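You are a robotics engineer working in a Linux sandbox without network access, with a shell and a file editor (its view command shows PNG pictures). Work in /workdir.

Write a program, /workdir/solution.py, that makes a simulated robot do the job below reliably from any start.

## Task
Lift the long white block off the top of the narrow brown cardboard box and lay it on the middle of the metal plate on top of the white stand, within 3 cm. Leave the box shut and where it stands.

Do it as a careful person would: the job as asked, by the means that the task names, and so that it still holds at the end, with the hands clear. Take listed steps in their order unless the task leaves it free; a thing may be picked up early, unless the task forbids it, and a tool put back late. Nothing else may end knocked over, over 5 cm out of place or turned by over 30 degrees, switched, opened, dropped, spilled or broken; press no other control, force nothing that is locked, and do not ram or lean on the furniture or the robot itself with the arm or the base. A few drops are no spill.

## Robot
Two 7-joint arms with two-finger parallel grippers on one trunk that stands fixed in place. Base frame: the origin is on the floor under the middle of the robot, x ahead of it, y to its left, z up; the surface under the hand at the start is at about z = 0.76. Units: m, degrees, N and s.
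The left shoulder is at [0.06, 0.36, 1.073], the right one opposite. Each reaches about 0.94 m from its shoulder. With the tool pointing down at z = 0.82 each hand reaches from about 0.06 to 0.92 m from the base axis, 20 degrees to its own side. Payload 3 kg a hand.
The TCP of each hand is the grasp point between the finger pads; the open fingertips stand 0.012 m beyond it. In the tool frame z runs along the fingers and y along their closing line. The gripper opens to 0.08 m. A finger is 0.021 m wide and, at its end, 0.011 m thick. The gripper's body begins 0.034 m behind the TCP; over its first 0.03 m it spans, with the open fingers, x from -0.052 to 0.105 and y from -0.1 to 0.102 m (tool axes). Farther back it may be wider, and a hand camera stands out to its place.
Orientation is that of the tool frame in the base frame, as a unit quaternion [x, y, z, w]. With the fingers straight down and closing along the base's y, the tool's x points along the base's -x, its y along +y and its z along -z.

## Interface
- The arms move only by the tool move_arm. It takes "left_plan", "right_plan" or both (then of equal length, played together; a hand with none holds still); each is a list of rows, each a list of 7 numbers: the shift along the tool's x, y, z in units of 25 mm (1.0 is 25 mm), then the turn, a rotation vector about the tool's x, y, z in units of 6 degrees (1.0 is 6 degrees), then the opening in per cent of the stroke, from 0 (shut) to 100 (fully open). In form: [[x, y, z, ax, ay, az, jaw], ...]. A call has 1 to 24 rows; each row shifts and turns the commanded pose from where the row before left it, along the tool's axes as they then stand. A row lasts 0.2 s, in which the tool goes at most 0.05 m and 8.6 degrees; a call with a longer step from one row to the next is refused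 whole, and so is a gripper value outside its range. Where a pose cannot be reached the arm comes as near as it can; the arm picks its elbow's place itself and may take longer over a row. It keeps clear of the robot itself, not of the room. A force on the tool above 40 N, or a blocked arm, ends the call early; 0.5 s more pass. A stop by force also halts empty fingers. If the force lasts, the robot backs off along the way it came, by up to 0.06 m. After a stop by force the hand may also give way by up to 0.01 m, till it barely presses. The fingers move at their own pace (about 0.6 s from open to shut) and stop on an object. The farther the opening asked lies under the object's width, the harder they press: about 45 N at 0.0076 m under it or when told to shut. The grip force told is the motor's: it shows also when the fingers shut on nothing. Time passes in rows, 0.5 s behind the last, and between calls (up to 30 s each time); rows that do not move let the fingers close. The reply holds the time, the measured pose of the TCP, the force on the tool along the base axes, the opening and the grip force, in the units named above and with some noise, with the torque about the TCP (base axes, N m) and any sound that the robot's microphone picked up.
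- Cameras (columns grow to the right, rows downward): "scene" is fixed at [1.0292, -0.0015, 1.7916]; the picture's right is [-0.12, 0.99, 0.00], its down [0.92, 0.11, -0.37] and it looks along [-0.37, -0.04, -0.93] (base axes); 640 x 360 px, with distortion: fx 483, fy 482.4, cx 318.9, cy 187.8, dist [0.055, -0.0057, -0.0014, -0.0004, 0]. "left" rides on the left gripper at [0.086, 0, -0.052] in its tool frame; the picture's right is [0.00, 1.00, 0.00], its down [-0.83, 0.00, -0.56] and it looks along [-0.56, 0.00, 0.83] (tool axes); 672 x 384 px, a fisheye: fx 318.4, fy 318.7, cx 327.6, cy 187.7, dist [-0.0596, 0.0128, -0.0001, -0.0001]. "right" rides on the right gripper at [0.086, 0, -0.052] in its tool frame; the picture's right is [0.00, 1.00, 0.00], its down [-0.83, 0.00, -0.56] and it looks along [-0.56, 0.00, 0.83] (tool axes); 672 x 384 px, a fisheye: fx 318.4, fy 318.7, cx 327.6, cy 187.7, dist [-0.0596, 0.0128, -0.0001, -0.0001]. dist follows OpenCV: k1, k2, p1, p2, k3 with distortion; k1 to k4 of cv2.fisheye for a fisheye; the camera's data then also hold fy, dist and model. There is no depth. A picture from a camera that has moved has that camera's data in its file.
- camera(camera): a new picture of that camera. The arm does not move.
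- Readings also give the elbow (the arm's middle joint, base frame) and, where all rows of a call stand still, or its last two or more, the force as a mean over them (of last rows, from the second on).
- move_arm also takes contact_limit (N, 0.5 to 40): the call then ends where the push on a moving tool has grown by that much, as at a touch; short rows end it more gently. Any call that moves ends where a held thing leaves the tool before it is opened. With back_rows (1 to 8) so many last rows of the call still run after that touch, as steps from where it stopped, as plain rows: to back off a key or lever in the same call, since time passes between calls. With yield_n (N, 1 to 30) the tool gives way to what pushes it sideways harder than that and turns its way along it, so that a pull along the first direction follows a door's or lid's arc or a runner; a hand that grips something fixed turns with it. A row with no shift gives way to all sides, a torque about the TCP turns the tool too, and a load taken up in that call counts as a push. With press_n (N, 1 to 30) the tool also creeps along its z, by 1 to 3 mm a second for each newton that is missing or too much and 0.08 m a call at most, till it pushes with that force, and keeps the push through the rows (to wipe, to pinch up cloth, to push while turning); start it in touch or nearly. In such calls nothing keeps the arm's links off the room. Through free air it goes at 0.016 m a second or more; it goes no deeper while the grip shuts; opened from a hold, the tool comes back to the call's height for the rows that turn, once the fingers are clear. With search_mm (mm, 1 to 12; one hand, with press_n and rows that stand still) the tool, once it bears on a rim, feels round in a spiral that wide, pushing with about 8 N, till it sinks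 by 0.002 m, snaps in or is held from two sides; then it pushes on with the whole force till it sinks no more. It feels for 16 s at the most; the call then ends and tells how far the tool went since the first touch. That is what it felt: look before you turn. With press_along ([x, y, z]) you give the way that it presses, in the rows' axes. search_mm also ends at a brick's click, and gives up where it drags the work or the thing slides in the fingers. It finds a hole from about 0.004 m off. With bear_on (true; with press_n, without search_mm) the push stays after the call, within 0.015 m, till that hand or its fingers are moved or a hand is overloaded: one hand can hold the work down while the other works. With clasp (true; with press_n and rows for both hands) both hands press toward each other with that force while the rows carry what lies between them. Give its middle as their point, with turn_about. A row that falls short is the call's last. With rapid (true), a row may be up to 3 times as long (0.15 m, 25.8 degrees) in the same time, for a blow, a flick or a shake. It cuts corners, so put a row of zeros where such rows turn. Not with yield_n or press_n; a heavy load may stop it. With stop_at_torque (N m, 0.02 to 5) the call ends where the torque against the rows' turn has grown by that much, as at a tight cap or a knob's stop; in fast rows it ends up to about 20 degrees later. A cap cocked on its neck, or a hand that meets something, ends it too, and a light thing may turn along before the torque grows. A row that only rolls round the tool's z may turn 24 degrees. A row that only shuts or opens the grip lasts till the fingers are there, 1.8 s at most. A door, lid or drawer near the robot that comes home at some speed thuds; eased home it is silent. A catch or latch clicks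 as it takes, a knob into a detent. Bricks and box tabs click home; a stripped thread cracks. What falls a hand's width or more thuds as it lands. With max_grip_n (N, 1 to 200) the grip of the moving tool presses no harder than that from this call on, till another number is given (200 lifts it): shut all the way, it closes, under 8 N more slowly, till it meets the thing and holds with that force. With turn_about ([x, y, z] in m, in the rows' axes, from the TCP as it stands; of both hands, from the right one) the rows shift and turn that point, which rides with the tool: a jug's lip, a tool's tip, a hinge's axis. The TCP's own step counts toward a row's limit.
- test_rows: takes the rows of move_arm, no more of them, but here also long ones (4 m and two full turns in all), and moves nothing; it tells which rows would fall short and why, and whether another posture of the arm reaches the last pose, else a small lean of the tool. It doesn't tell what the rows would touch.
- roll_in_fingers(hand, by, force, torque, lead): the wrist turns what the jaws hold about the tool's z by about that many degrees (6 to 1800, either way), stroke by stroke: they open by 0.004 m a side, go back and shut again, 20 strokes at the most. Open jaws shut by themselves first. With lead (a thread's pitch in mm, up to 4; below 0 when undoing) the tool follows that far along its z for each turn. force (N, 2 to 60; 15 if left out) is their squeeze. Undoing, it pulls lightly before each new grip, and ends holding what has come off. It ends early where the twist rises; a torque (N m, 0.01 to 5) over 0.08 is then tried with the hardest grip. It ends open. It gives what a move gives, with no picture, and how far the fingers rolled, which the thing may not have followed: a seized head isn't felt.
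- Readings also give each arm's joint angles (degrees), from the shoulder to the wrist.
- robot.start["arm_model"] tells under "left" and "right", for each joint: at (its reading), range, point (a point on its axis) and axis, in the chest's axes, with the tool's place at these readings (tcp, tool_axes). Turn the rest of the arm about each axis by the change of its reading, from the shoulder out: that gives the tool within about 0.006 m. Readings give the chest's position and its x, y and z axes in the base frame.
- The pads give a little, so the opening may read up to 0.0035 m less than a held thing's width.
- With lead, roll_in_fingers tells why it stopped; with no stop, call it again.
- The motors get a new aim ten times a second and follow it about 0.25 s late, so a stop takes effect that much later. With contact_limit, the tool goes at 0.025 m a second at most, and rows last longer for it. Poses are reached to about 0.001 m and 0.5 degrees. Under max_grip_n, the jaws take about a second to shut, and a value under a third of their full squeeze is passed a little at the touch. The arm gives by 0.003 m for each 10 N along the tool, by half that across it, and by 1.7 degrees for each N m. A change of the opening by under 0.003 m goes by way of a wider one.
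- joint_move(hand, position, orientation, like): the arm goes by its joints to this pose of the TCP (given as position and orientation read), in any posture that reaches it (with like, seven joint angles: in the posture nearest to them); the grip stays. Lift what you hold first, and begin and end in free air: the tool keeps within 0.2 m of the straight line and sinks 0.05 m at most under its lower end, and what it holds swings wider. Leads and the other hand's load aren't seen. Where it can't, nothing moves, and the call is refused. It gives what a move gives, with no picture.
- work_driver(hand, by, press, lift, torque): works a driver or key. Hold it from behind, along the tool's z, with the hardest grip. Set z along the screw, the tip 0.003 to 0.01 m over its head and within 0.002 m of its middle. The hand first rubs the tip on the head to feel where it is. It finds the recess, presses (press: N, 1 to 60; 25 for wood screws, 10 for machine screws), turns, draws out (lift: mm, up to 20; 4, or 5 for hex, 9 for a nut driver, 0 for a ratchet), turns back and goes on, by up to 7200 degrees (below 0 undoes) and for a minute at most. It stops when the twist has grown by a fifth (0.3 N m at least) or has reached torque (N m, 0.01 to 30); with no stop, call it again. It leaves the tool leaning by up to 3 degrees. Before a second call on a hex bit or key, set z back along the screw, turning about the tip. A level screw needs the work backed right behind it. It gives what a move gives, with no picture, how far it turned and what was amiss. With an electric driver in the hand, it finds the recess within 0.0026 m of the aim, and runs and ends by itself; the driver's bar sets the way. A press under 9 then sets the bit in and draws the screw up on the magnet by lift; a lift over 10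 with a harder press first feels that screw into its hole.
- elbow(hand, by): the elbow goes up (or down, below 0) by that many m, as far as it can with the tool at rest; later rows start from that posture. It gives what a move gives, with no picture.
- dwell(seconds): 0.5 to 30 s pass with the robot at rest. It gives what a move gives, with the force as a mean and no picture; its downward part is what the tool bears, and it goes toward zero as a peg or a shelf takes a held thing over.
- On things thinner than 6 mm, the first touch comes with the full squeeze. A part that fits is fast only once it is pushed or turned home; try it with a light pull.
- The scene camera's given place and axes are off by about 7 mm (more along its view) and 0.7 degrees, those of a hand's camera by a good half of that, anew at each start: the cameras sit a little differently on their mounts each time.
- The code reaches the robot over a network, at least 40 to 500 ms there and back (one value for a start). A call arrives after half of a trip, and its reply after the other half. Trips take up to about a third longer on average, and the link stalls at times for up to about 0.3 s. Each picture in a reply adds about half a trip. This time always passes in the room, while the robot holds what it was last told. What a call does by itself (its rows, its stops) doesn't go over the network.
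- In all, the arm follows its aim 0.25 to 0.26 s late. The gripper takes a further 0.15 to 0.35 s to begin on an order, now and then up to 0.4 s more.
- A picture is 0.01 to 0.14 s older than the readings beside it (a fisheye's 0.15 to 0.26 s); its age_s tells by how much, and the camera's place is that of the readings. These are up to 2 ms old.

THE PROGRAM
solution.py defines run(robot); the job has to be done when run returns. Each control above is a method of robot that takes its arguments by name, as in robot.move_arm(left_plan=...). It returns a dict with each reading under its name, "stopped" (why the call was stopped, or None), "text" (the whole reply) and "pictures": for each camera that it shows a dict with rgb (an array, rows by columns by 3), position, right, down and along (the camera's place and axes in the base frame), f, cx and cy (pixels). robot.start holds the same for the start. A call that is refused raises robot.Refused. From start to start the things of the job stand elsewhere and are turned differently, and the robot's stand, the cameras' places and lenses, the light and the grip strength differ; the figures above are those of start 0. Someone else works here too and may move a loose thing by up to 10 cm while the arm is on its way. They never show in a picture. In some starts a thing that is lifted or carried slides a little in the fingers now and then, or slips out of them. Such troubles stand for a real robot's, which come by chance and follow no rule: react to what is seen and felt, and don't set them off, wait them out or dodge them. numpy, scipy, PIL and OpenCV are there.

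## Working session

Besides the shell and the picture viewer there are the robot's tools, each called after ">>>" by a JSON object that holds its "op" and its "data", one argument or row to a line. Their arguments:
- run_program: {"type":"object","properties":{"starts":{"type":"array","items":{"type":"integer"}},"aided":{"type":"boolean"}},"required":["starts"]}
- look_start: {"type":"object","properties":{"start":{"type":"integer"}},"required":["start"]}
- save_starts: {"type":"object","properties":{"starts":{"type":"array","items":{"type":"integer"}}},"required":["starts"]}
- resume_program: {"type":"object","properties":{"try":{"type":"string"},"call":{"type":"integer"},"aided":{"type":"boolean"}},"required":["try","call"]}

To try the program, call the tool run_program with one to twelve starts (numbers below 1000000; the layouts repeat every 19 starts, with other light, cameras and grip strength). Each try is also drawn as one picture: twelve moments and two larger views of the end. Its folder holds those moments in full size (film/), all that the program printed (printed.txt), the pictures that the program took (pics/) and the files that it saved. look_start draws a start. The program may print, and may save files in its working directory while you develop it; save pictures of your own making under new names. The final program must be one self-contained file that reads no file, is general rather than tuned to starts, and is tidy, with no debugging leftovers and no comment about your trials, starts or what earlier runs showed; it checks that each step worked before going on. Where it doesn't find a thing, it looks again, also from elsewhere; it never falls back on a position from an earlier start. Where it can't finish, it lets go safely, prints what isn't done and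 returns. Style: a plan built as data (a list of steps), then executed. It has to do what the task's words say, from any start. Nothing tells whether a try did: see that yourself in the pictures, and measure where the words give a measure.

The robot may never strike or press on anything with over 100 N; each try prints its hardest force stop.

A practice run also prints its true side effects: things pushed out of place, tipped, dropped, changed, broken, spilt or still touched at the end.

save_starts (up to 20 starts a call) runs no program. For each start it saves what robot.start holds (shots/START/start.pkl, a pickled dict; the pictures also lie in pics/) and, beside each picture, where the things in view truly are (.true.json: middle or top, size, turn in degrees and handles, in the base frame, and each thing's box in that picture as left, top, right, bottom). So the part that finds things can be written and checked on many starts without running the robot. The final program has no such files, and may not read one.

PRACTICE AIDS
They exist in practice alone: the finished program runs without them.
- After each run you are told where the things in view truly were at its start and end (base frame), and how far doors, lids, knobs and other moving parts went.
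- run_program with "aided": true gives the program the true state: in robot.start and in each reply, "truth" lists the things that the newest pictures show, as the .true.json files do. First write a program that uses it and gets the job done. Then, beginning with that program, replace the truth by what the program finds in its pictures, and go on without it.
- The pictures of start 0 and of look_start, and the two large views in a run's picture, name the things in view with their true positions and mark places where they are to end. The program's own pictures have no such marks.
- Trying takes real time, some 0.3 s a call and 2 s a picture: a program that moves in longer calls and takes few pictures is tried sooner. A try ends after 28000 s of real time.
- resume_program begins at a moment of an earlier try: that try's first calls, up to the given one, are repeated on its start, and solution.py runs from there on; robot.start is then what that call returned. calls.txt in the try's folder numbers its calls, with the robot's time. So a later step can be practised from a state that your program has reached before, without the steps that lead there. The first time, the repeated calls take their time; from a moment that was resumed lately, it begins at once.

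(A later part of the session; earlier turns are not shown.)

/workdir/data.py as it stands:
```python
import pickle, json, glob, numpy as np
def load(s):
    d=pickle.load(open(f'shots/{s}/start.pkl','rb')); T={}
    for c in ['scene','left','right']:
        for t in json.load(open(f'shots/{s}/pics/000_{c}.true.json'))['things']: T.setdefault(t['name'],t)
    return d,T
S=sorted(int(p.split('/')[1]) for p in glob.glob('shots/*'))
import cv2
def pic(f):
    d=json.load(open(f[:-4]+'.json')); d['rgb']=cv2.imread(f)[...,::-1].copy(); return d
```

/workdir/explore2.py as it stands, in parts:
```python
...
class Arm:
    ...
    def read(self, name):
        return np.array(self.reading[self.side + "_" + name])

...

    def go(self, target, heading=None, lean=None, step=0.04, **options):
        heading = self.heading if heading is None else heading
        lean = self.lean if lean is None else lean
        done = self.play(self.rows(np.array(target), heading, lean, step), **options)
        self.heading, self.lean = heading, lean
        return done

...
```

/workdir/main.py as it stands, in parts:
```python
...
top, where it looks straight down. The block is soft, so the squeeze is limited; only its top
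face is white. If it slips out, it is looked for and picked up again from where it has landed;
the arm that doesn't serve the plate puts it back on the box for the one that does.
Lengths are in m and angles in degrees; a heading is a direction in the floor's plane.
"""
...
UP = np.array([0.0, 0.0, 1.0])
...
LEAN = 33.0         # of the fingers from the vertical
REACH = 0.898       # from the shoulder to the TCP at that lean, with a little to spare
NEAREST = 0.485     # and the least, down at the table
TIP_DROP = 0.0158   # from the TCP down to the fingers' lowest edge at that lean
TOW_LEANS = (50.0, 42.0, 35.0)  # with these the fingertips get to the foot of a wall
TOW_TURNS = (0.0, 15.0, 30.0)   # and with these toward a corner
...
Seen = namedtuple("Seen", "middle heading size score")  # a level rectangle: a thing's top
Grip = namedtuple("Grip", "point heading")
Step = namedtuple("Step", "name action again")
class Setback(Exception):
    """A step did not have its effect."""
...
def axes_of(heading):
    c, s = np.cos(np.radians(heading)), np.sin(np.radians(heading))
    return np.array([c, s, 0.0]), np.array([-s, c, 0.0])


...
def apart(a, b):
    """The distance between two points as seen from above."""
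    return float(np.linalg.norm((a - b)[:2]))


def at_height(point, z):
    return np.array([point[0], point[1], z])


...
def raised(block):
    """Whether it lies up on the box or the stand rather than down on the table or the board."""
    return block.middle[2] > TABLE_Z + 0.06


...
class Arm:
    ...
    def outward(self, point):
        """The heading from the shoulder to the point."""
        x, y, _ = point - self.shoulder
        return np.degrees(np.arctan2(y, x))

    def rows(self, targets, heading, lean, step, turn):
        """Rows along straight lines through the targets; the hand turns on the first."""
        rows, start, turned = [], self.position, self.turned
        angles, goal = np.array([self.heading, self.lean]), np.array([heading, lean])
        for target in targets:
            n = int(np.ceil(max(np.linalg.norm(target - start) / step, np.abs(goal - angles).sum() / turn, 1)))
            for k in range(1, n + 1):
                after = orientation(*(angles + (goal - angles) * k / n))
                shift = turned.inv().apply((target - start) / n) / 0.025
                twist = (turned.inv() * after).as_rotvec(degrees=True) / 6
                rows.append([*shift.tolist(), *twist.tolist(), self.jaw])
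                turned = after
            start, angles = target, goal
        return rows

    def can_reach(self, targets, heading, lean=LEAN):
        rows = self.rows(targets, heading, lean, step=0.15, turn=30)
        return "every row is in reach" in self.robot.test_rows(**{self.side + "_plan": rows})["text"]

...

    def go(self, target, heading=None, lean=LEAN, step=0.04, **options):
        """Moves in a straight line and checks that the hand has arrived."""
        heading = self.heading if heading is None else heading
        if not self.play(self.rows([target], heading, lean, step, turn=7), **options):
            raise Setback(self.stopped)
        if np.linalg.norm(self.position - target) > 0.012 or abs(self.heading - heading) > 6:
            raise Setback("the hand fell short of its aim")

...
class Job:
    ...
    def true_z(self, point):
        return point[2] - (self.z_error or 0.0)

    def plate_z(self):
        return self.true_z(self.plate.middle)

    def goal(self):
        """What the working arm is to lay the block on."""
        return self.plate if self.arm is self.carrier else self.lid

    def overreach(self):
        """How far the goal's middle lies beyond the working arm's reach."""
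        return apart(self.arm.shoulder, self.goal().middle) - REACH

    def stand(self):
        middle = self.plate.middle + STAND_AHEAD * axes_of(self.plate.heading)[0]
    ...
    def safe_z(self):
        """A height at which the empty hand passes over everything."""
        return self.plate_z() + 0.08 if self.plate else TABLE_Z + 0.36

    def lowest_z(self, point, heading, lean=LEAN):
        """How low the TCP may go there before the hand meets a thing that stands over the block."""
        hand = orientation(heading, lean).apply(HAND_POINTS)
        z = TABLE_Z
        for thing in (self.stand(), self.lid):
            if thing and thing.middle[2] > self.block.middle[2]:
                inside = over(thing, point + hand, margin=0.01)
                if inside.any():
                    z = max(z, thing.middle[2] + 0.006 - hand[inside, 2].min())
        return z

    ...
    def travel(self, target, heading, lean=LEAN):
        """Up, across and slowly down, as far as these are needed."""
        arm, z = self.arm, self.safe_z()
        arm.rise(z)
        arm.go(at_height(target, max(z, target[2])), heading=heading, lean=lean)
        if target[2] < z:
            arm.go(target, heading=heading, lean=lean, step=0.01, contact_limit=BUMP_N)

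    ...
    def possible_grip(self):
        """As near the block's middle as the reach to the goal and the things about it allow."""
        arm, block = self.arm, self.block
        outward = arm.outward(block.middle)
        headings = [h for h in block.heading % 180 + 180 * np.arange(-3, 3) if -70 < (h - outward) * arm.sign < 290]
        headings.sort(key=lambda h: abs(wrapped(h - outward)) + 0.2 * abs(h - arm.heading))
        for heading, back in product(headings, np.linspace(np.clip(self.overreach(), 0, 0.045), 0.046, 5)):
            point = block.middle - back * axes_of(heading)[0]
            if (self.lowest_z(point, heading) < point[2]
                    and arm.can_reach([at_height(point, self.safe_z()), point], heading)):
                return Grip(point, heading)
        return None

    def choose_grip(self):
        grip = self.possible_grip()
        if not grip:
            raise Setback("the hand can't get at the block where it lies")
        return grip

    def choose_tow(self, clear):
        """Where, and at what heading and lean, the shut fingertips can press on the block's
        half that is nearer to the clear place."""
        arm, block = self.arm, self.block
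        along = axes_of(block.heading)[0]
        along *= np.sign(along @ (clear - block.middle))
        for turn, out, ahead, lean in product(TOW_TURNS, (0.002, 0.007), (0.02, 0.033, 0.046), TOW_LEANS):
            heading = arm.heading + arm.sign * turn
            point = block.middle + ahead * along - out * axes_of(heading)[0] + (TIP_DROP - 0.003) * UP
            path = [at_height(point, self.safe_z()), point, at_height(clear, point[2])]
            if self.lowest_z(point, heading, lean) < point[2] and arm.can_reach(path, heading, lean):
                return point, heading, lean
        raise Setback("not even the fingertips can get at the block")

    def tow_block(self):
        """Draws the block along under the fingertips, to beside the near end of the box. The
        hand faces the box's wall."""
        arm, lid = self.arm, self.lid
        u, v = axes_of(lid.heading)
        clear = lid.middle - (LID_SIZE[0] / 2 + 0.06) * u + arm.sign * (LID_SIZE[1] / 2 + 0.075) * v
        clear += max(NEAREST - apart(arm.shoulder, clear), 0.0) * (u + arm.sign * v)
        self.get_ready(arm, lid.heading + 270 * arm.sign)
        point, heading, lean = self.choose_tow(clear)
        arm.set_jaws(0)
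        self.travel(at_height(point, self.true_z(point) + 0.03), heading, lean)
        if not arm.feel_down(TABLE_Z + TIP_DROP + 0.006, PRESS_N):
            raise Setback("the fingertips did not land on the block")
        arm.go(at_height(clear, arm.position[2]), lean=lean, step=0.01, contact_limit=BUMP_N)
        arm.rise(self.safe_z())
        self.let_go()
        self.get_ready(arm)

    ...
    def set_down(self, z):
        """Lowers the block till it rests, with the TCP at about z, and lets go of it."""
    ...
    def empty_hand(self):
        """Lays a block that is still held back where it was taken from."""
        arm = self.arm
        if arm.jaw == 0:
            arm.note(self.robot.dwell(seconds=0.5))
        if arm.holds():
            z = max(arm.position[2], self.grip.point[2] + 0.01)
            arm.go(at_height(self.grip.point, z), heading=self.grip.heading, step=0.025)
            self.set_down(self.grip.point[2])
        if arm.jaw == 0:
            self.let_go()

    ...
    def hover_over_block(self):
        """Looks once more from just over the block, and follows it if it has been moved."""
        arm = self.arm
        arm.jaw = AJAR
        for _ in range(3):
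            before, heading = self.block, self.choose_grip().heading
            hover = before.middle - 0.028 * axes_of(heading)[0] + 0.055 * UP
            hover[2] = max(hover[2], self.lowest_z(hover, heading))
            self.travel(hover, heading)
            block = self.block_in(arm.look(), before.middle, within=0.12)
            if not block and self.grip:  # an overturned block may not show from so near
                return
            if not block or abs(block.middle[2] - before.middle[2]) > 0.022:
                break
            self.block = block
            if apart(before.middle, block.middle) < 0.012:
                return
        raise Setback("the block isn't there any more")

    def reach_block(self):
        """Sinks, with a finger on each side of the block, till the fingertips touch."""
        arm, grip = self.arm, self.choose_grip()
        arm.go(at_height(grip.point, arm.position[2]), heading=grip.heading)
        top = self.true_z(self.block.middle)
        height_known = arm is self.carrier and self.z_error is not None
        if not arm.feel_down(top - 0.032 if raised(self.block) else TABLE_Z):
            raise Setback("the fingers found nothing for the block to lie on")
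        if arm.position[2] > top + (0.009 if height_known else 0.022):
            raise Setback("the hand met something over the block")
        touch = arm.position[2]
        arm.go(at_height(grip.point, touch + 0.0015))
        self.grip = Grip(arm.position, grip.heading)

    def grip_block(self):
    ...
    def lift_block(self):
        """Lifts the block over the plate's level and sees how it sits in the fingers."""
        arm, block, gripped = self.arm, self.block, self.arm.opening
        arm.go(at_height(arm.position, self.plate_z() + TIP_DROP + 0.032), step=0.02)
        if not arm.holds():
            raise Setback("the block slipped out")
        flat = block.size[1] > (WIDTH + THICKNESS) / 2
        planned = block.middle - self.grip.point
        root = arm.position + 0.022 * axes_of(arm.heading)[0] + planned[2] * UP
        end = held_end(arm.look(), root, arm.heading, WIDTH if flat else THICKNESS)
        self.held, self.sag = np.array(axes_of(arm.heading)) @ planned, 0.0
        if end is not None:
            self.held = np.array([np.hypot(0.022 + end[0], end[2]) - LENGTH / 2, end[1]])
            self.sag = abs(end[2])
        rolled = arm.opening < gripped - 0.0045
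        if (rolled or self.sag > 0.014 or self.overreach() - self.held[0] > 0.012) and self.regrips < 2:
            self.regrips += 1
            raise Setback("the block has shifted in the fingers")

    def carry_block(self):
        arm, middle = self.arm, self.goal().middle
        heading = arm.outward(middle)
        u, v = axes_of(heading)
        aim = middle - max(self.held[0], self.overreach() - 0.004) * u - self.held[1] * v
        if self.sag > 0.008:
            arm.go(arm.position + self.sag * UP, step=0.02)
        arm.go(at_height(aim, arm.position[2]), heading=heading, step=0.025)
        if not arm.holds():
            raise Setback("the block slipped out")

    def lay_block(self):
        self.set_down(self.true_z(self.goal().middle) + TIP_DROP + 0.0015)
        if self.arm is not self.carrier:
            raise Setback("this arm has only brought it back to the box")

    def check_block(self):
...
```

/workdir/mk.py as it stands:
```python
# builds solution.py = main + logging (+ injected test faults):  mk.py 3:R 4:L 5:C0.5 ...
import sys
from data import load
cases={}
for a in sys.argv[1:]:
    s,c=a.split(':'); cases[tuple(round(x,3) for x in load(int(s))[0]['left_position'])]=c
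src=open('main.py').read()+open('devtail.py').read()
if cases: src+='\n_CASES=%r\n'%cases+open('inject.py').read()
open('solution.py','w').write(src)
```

```bash
cd /workdir; python3 - <<'E'
s=open('main.py').read()
def rep(a,b,n=1):
    global s
    assert s.count(a)==n,(s.count(a),a)
    s=s.replace(a,b)
rep('''        clear += max(NEAREST - apart(arm.shoulder, clear), 0.0) * (u + arm.sign * v)
''','')
rep('''NEAREST = 0.485     # and the least, down at the table
''','')
rep('''TOW_LEANS = (''','''NEAR_LEAN = 15.0    # for the table near the shoulder, where the wrist can't bend so far
TOW_LEANS = (''')
rep('''if it slips out''' if False else '''face is white. If it slips out, it is looked for and picked up again from where it has landed;
the arm that doesn't serve the plate puts it back on the box for the one that does.
''','''face is white. If it slips out, it is looked for and picked up again from where it has landed;
with a grip that can't take it to the plate, it is first put back on the box.
''')
rep('Grip = namedtuple("Grip", "point heading")','Grip = namedtuple("Grip", "point heading lean goal")    # the goal is what it takes the block to')
rep('''    def go(self, target, heading=None, lean=LEAN, step=0.04, **options):
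        """Moves in a straight line and checks that the hand has arrived."""
        heading = self.heading if heading is None else heading
''','''    def go(self, target, heading=None, lean=None, step=0.04, **options):
        """Moves in a straight line and checks that the hand has arrived."""
        heading = self.heading if heading is None else heading
        lean = self.lean if lean is None else lean
''')
rep('''    def rows(self, targets, heading, lean, step, turn):''','''    def overreach(self, thing):
        """How far the thing's middle lies beyond the TCP's reach."""
        return apart(self.shoulder, thing.middle) - REACH

    def rows(self, targets, heading, lean, step, turn):''')
rep('''    def goal(self):
        """What the working arm is to lay the block on."""
        return self.plate if self.arm is self.carrier else self.lid

    def overreach(self):
        """How far the goal's middle lies beyond the working arm's reach."""
        return apart(self.arm.shoulder, self.goal().middle) - REACH

''','')
rep('''        for heading, back in product(headings, np.linspace(np.clip(self.overreach(), 0, 0.045), 0.046, 5)):
            point = block.middle - back * axes_of(heading)[0]
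            if (self.lowest_z(point, heading) < point[2]
                    and arm.can_reach([at_height(point, self.safe_z()), point], heading)):
                return Grip(point, heading)
        return None
''','''        for lean in [LEAN] if raised(block) else [LEAN, NEAR_LEAN]:
            goal = self.plate if arm is self.carrier and lean == LEAN else self.lid
            for heading, back in product(headings, np.linspace(np.clip(arm.overreach(goal), 0, 0.045), 0.046, 5)):
                point = block.middle - back * axes_of(heading)[0]
                path = [at_height(point, self.safe_z()), point - 0.03 * UP]
                if self.lowest_z(point, heading, lean) < point[2] and arm.can_reach(path, heading, lean):
                    return Grip(point, heading, lean, goal)
        return None
''')
rep("def lowest_z(self, point, heading, lean=LEAN):","def lowest_z(self, point, heading, lean):")
rep("(0.02, 0.033, 0.046), TOW_LEANS","(0.02, 0.033, 0.044, 0.052), TOW_LEANS")
rep("arm.go(at_height(self.grip.point, z), heading=self.grip.heading, step=0.025)","arm.go(at_height(self.grip.point, z), self.grip.heading, self.grip.lean, step=0.025)")
rep('''            before, heading = self.block, self.choose_grip().heading
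            hover = before.middle - 0.028 * axes_of(heading)[0] + 0.055 * UP
            hover[2] = max(hover[2], self.lowest_z(hover, heading))
            self.travel(hover, heading)
''','''            before, grip = self.block, self.choose_grip()
            hover = before.middle - 0.028 * axes_of(grip.heading)[0] + 0.055 * UP
            hover[2] = max(hover[2], self.lowest_z(hover, grip.heading, grip.lean))
            self.travel(hover, grip.heading, grip.lean)
''')
rep('''        arm.go(at_height(grip.point, arm.position[2]), heading=grip.heading)
''','''        far_to_turn = abs(grip.heading - arm.heading) + abs(grip.lean - arm.lean) > 12
        move = self.travel if far_to_turn else arm.go
        move(at_height(grip.point, arm.position[2]), grip.heading, grip.lean)
''')
rep('''        arm.go(at_height(grip.point, touch + 0.0015))
        self.grip = Grip(arm.position, grip.heading)
''','''        arm.go(at_height(grip.point, touch + 0.0015), lean=grip.lean)
        self.grip = grip._replace(point=arm.position)
''')
rep('''        arm.go(at_height(arm.position, self.plate_z() + TIP_DROP + 0.032), step=0.02)
''','''        arm.go(at_height(arm.position, self.plate_z() + TIP_DROP + 0.032), lean=self.grip.lean, step=0.02)
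''')
rep('''        if (rolled or self.sag > 0.014 or self.overreach() - self.held[0] > 0.012) and self.regrips < 2:
''','''        too_short = arm.overreach(self.grip.goal) - self.held[0] > 0.012
        if (rolled or too_short or self.sag > 0.014) and self.regrips < 2:
''')
rep('''        arm, middle = self.arm, self.goal().middle
        heading = arm.outward(middle)
        u, v = axes_of(heading)
        aim = middle - max(self.held[0], self.overreach() - 0.004) * u - self.held[1] * v
''','''        arm, goal = self.arm, self.grip.goal
        heading = arm.outward(goal.middle)
        u, v = axes_of(heading)
        aim = goal.middle - max(self.held[0], arm.overreach(goal) - 0.004) * u - self.held[1] * v
''')
rep("arm.go(at_height(aim, arm.position[2]), heading=heading, step=0.025)","arm.go(at_height(aim, arm.position[2]), heading, self.grip.lean, step=0.025)")
rep('''        self.set_down(self.true_z(self.goal().middle) + TIP_DROP + 0.0015)
        if self.arm is not self.carrier:
            raise Setback("this arm has only brought it back to the box")
''','''        self.set_down(self.true_z(self.grip.goal.middle) + TIP_DROP + 0.0015)
        if self.grip.goal is not self.plate:
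            raise Setback("this grip has only brought it back to the box")
''')
open('main.py','w').write(s)
E
grep -n "\.go(" main.py; python3 -c "import main"; python3 mk.py 32:L5 13:L12 30:L8 34:C0.3 1:L8 11:L20
```

```text
470:            self.arm.go(self.arm.home, lean=0)
473:            idle.go(idle.aside, heading=0 if self.ready else None, lean=0)
475:        arm.go(arm.home, heading=heading, lean=0)
481:        arm.go(at_height(target, max(z, target[2])), heading=heading, lean=lean)
483:            arm.go(target, heading=heading, lean=lean, step=0.01, contact_limit=BUMP_N)
607:        arm.go(at_height(clear, arm.position[2]), lean=lean, step=0.01, contact_limit=BUMP_N)
631:        arm.go(arm.position + 0.04 * UP, step=0.02)
640:            arm.go(at_height(self.grip.point, z), self.grip.heading, self.grip.lean, step=0.025)
753:        arm.go(at_height(grip.point, touch + 0.0015), lean=grip.lean)
769:        arm.go(at_height(arm.position, self.plate_z() + TIP_DROP + 0.032), lean=self.grip.lean, step=0.02)
792:            arm.go(arm.position + self.sag * UP, step=0.02)
793:        arm.go(at_height(aim, arm.position[2]), heading, self.grip.lean, step=0.025)
```

>>> {"op": "run_program", "data": {
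  "starts": [32,13,30,34,1,11],
  "aided": true
}}

```text
start 32: the program ran to its end; ended at 250 s after 126 calls; force stops 0; side effects: none; picture: runs/041_start32/film.png
truly, at the start (base frame, m): white block middle [0.649, 0.174, 0.883]; mounting plate top [0.9, -0.04, 0.928], turned -90.0 degrees; cardboard box lid middle [0.661, 0.155, 0.874], turned to -0.0 degrees (shut 0.0, open 150.0); yellow sticky flag middle [0.599, -0.069, 0.779], turned 178.0 degrees; black board middle [0.634, -0.077, 0.768], turned -92.0 degrees; cardboard box middle [0.657, 0.155, 0.816], turned -93.0 degrees; yellow sticky flag middle [0.535, -0.052, 0.777], turned 85.0 degrees; usb lead middle [0.666, 0.304, 0.764]; data plug middle [0.612, 0.455, 0.764], turned 30.0 degrees; flat usb plug middle [0.516, 0.456, 0.764], turned -5.0 degrees; yellow sticky flag middle [0.574, -0.318, 0.76], turned 138.0 degrees; data lead middle [0.767, 0.242, 0.766]; white stand middle [0.958, -0.045, 0.844], turned -90.0 degrees; small screwdriver middle [0.613, -0.394, 0.767], turned -53.0 degrees; control box middle [0.88, -0.048, 0.798], turned -90.0 degrees
truly, at the end (base frame, m): white block middle [0.895, -0.04, 0.936]; mounting plate top [0.9, -0.04, 0.928], turned -90.0 degrees; yellow sticky flag middle [0.574, -0.318, 0.76], turned 138.0 degrees; yellow sticky flag middle [0.599, -0.069, 0.779], turned 178.0 degrees; small screwdriver middle [0.613, -0.394, 0.767], turned -53.0 degrees; yellow sticky flag middle [0.535, -0.052, 0.777], turned 85.0 degrees; black board middle [0.634, -0.077, 0.768], turned -92.0 degrees; driver bit middle [0.679, -0.399, 0.763], turned -88.0 degrees; yellow jar lid middle [0.761, -0.494, 0.844], turned -90.0 degrees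; sticky note pad middle [0.66, -0.439, 0.769], turned -70.0 degrees
truly, parts that move: cardboard box lid turns from 0 (shut) to 150 (open) degrees: -0 at the start, -0 to -0 on the way, -0 at the end; self test button slides from 0 (shut) to 2 (open) mm: -0 at the start, -0 to -0 on the way, -0 at the end; home button slides from 0 (shut) to 2 (open) mm: -0 at the start, -0 to -0 on the way, -0 at the end; clear button slides from 0 (shut) to 2 (open) mm: -0 at the start, -0 to -0 on the way, -0 at the end; control box power switch turns from -9 (shut) to 9 (open) degrees: 9 at the start, 9 to 9 on the way, 9 at the end; jog button slides from 0 (shut) to 3 (open) mm: -0 at the start, -0 to -0 on the way, -0 at the end; red stop knob slides from 0 (shut) to 7 (open) mm: 0 at the start, 0 to 0 on the way, 0 at the end
Could not carry the block: test release L5.
Could not lay the block on the plate: this grip has only brought it back to the box.
The block lies 0.2 cm from the plate's middle.
Done.

start 13: the program ran to its end; ended at 497 s after 171 calls; force stops 0; side effects: none; picture: runs/041_start13/film.png
truly, at the start (base frame, m): white block middle [0.649, 0.174, 0.883]; mounting plate top [0.9, -0.04, 0.928], turned -90.0 degrees; cardboard box lid middle [0.661, 0.155, 0.874], turned to -0.0 degrees (shut 0.0, open 150.0); yellow sticky flag middle [0.599, -0.069, 0.779], turned 178.0 degrees; yellow sticky flag middle [0.535, -0.052, 0.777], turned 85.0 degrees; black board middle [0.634, -0.077, 0.768], turned -92.0 degrees; flat usb plug middle [0.516, 0.456, 0.764], turned -5.0 degrees; cardboard box middle [0.657, 0.155, 0.816], turned -93.0 degrees; yellow sticky flag middle [0.574, -0.318, 0.76], turned 138.0 degrees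; usb lead middle [0.666, 0.304, 0.764]; data plug middle [0.612, 0.455, 0.764], turned 30.0 degrees; small screwdriver middle [0.613, -0.394, 0.767], turned -53.0 degrees
truly, at the end (base frame, m): white block middle [0.894, -0.04, 0.936]; mounting plate top [0.9, -0.04, 0.928], turned -90.0 degrees; yellow sticky flag middle [0.574, -0.318, 0.76], turned 138.0 degrees; yellow sticky flag middle [0.599, -0.069, 0.779], turned 178.0 degrees; small screwdriver middle [0.613, -0.394, 0.767], turned -53.0 degrees; yellow sticky flag middle [0.535, -0.052, 0.777], turned 85.0 degrees; black board middle [0.634, -0.077, 0.768], turned -92.0 degrees; driver bit middle [0.679, -0.399, 0.763], turned -88.0 degrees; yellow jar lid middle [0.761, -0.494, 0.844], turned -90.0 degrees; sticky note pad middle [0.66, -0.439, 0.769], turned -70.0 degrees; flat usb plug middle [0.516, 0.456, 0.764], turned -5.0 degrees
truly, parts that move: cardboard box lid turns from 0 (shut) to 150 (open) degrees: -0 at the start, -0 to -0 on the way, -0 at the end; self test button slides from 0 (shut) to 2 (open) mm: -0 at the start, -0 to -0 on the way, -0 at the end; home button slides from 0 (shut) to 2 (open) mm: -0 at the start, -0 to -0 on the way, -0 at the end; clear button slides from 0 (shut) to 2 (open) mm: -0 at the start, -0 to -0 on the way, -0 at the end; control box power switch turns from -9 (shut) to 9 (open) degrees: 9 at the start, 9 to 9 on the way, 9 at the end; jog button slides from 0 (shut) to 3 (open) mm: -0 at the start, -0 to -0 on the way, -0 at the end; red stop knob slides from 0 (shut) to 7 (open) mm: 0 at the start, 0 to 0 on the way, 0 at the end
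Could not carry the block: test release L12.
Could not reach the block: the fingers found nothing for the block to lie on.
Could not reach the block: the fingers found nothing for the block to lie on.
Could not lay the block on the plate: this grip has only brought it back to the box.
The block lies 0.1 cm from the plate's middle.
Done.

start 30: the program ran to its end; ended at 990 s after 416 calls; force stops 0; side effects: none; picture: runs/041_start30/film.png
truly, at the start (base frame, m): white block middle [0.634, 0.188, 0.883]; mounting plate top [0.9, 0.01, 0.928], turned -90.0 degrees; cardboard box lid middle [0.661, 0.205, 0.874], turned to -0.0 degrees (shut 0.0, open 150.0); yellow sticky flag middle [0.574, -0.268, 0.76], turned 138.0 degrees; yellow sticky flag middle [0.599, -0.019, 0.779], turned 178.0 degrees; cardboard box middle [0.657, 0.205, 0.816], turned -93.0 degrees; small screwdriver middle [0.613, -0.344, 0.767], turned -53.0 degrees; yellow sticky flag middle [0.535, -0.002, 0.777], turned 85.0 degrees; black board middle [0.634, -0.026, 0.768], turned -92.0 degrees; flat usb plug middle [0.516, 0.506, 0.764], turned -5.0 degrees; usb lead middle [0.666, 0.354, 0.764]; driver bit middle [0.679, -0.348, 0.763], turned -88.0 degrees
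truly, at the end (base frame, m): white block middle [0.893, 0.009, 0.94]; mounting plate top [0.9, 0.01, 0.928], turned -90.0 degrees; cardboard box lid middle [0.661, 0.205, 0.874], turned to -0.0 degrees (shut 0.0, open 150.0); cardboard box middle [0.657, 0.205, 0.816], turned -93.0 degrees; usb lead middle [0.666, 0.356, 0.764]; data lead middle [0.767, 0.293, 0.766]; eraser middle [0.5, -0.47, 0.766], turned -110.0 degrees; yellow sticky flag middle [0.535, -0.002, 0.777], turned 85.0 degrees
truly, parts that move: cardboard box lid turns from 0 (shut) to 150 (open) degrees: -0 at the start, -0 to -0 on the way, -0 at the end; self test button slides from 0 (shut) to 2 (open) mm: -0 at the start, -0 to -0 on the way, -0 at the end; home button slides from 0 (shut) to 2 (open) mm: -0 at the start, -0 to -0 on the way, -0 at the end; clear button slides from 0 (shut) to 2 (open) mm: -0 at the start, -0 to -0 on the way, -0 at the end; control box power switch turns from -9 (shut) to 9 (open) degrees: 9 at the start, 9 to 9 on the way, 9 at the end; jog button slides from 0 (shut) to 3 (open) mm: -0 at the start, -0 to -0 on the way, -0 at the end; red stop knob slides from 0 (shut) to 7 (open) mm: 0 at the start, 0 to 0 on the way, 0 at the end
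Could not carry the block: test release L8.
Could not lay the block on the plate: this grip has only brought it back to the box.
Could not carry the block: the hand fell short of its aim.
Could not carry the block: the hand fell short of its aim.
Could not carry the block: the hand fell short of its aim.
Could not carry the block: the hand fell short of its aim.
Could not carry the block: the hand fell short of its aim.
Could not carry the block: the hand fell short of its aim.
Could not carry the block: the hand fell short of its aim.
Could not carry the block: the hand fell short of its aim.
Could not carry the block: the hand fell short of its aim.
The block lies 0.4 cm from the plate's middle.
Done.

start 34: the program ran to its end; ended at 249 s after 135 calls; force stops 0; side effects: none; picture: runs/041_start34/film.png
truly, at the start (base frame, m): white block middle [0.717, 0.059, 0.883]; mounting plate top [0.95, -0.14, 0.928], turned -90.0 degrees; cardboard box lid middle [0.711, 0.054, 0.874], turned to -0.0 degrees (shut 0.0, open 150.0); cardboard box middle [0.707, 0.055, 0.816], turned -93.0 degrees; flat usb plug middle [0.566, 0.356, 0.764], turned -5.0 degrees; yellow sticky flag middle [0.649, -0.169, 0.779], turned 178.0 degrees; usb lead middle [0.716, 0.204, 0.764]; yellow sticky flag middle [0.585, -0.152, 0.777], turned 85.0 degrees; data plug middle [0.662, 0.355, 0.764], turned 30.0 degrees; black board middle [0.684, -0.177, 0.768], turned -92.0 degrees; yellow sticky flag middle [0.624, -0.418, 0.76], turned 138.0 degrees; data lead middle [0.817, 0.142, 0.766]; jog button middle [0.73, 0.47, 0.803], slid to -0.0 (shut 0.0, open 0.003)
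truly, at the end (base frame, m): white block middle [0.946, -0.137, 0.936]; mounting plate top [0.95, -0.14, 0.928], turned -90.0 degrees; yellow sticky flag middle [0.585, -0.152, 0.777], turned 85.0 degrees; yellow sticky flag middle [0.649, -0.169, 0.779], turned 178.0 degrees; black board middle [0.684, -0.177, 0.768], turned -92.0 degrees; cardboard box lid middle [0.711, 0.054, 0.874], turned to -0.0 degrees (shut 0.0, open 150.0); yellow sticky flag middle [0.624, -0.418, 0.76], turned 138.0 degrees
truly, parts that move: cardboard box lid turns from 0 (shut) to 150 (open) degrees: -0 at the start, -0 to -0 on the way, -0 at the end; jog button slides from 0 (shut) to 3 (open) mm: -0 at the start, -0 to -0 on the way, -0 at the end; self test button slides from 0 (shut) to 2 (open) mm: -0 at the start, -0 to -0 on the way, -0 at the end; home button slides from 0 (shut) to 2 (open) mm: -0 at the start, -0 to -0 on the way, -0 at the end; clear button slides from 0 (shut) to 2 (open) mm: -0 at the start, -0 to -0 on the way, -0 at the end; control box power switch turns from -9 (shut) to 9 (open) degrees: 9 at the start, 9 to 9 on the way, 9 at the end
Could not lift the block: stopped in row 5 (right hand): the held thing left the tool; the commanded pose is now the measured one.
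Could not carry the block: test release C0.3.
Could not lift the block: the block has shifted in the fingers.
The block lies 0.3 cm from the plate's middle.
Done.

start 1: the program ran to its end; ended at 214 s after 118 calls; force stops 0; side effects: none; picture: runs/041_start1/film.png
truly, at the start (base frame, m): white block middle [0.615, 0.084, 0.883]; mounting plate top [0.9, -0.09, 0.928], turned -90.0 degrees; cardboard box lid middle [0.661, 0.105, 0.874], turned to -0.0 degrees (shut 0.0, open 150.0); cardboard box middle [0.657, 0.105, 0.816], turned -93.0 degrees; usb lead middle [0.666, 0.254, 0.764]; yellow sticky flag middle [0.535, -0.102, 0.777], turned 85.0 degrees; yellow sticky flag middle [0.599, -0.119, 0.779], turned 178.0 degrees; black board middle [0.634, -0.127, 0.768], turned -92.0 degrees; data lead middle [0.767, 0.192, 0.766]; yellow sticky flag middle [0.574, -0.368, 0.76], turned 138.0 degrees
truly, at the end (base frame, m): white block middle [0.897, -0.089, 0.936]; mounting plate top [0.9, -0.09, 0.928], turned -90.0 degrees; yellow sticky flag middle [0.599, -0.119, 0.779], turned 178.0 degrees; yellow sticky flag middle [0.535, -0.102, 0.777], turned 85.0 degrees; black board middle [0.634, -0.127, 0.768], turned -92.0 degrees; yellow sticky flag middle [0.574, -0.368, 0.76], turned 138.0 degrees; small screwdriver middle [0.613, -0.444, 0.767], turned -53.0 degrees; control box power switch middle [0.802, -0.137, 0.796], turned to 9.0 degrees (shut -9.0, open 9.0)
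truly, parts that move: cardboard box lid turns from 0 (shut) to 150 (open) degrees: -0 at the start, -0 to -0 on the way, -0 at the end; self test button slides from 0 (shut) to 2 (open) mm: -0 at the start, -0 to -0 on the way, -0 at the end; home button slides from 0 (shut) to 2 (open) mm: -0 at the start, -0 to -0 on the way, -0 at the end; clear button slides from 0 (shut) to 2 (open) mm: -0 at the start, -0 to -0 on the way, -0 at the end; control box power switch turns from -9 (shut) to 9 (open) degrees: 9 at the start, 9 to 9 on the way, 9 at the end; jog button slides from 0 (shut) to 3 (open) mm: -0 at the start, -0 to -0 on the way, -0 at the end; red stop knob slides from 0 (shut) to 7 (open) mm: 0 at the start, 0 to 0 on the way, 0 at the end
Could not carry the block: test release L8.
Could not lay the block on the plate: this grip has only brought it back to the box.
The block lies 0.3 cm from the plate's middle.
Done.

start 11: the program ran to its end; ended at 593 s after 343 calls; force stops 0; side effects: white block was dropped, not set down; picture: runs/041_start11/film.png
truly, at the start (base frame, m): white block middle [0.634, 0.188, 0.883]; mounting plate top [0.9, 0.01, 0.928], turned -90.0 degrees; cardboard box lid middle [0.661, 0.205, 0.874], turned to -0.0 degrees (shut 0.0, open 150.0); cardboard box middle [0.657, 0.205, 0.816], turned -93.0 degrees; yellow sticky flag middle [0.574, -0.268, 0.76], turned 138.0 degrees; flat usb plug middle [0.516, 0.506, 0.764], turned -5.0 degrees; yellow sticky flag middle [0.535, -0.002, 0.777], turned 85.0 degrees; yellow sticky flag middle [0.599, -0.019, 0.779], turned 178.0 degrees; usb lead middle [0.666, 0.354, 0.764]
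truly, at the end (base frame, m): white block middle [0.626, 0.262, 0.768]; mounting plate top [0.9, 0.01, 0.928], turned -90.0 degrees; cardboard box lid middle [0.661, 0.205, 0.874], turned to -0.0 degrees (shut 0.0, open 150.0); cardboard box middle [0.657, 0.205, 0.816], turned -93.0 degrees; usb lead middle [0.666, 0.354, 0.764]; data lead middle [0.767, 0.293, 0.766]; eraser middle [0.5, -0.47, 0.766], turned -110.0 degrees; yellow sticky flag middle [0.535, -0.002, 0.777], turned 85.0 degrees
truly, parts that move: cardboard box lid turns from 0 (shut) to 150 (open) degrees: -0 at the start, -0 to -0 on the way, -0 at the end; self test button slides from 0 (shut) to 2 (open) mm: -0 at the start, -0 to -0 on the way, -0 at the end; home button slides from 0 (shut) to 2 (open) mm: -0 at the start, -0 to -0 on the way, -0 at the end; clear button slides from 0 (shut) to 2 (open) mm: -0 at the start, -0 to -0 on the way, -0 at the end; control box power switch turns from -9 (shut) to 9 (open) degrees: 9 at the start, 9 to 9 on the way, 9 at the end; jog button slides from 0 (shut) to 3 (open) mm: -0 at the start, -0 to -0 on the way, -0 at the end; red stop knob slides from 0 (shut) to 7 (open) mm: 0 at the start, 0 to 0 on the way, 0 at the end
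Could not carry the block: test release L20.
Could not make room to grip it: not even the fingertips can get at the block.
Could not make room to grip it: not even the fingertips can get at the block.
Could not make room to grip it: not even the fingertips can get at the block.
Could not make room to grip it: not even the fingertips can get at the block.
Could not make room to grip it: not even the fingertips can get at the block.
Could not make room to grip it: not even the fingertips can get at the block.
Could not make room to grip it: not even the fingertips can get at the block.
Could not make room to grip it: not even the fingertips can get at the block.
Could not make room to grip it: not even the fingertips can get at the block.
Could not make room to grip it: not even the fingertips can get at the block.
Could not make room to grip it: not even the fingertips can get at the block.
Could not get over the block: the hand can't get at the block where it lies.
Could not make room to grip it: not even the fingertips can get at the block.
Could not make room to grip it: not even the fingertips can get at the block.
Could not make room to grip it: not even the fingertips can get at the block.
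Could not make room to grip it: not even the fingertips can get at the block.
Not done: make room to grip it, get over the block, reach the block, grip the block, lift the block, carry the block, lay the block on the plate, check where it lies, withdraw.
```

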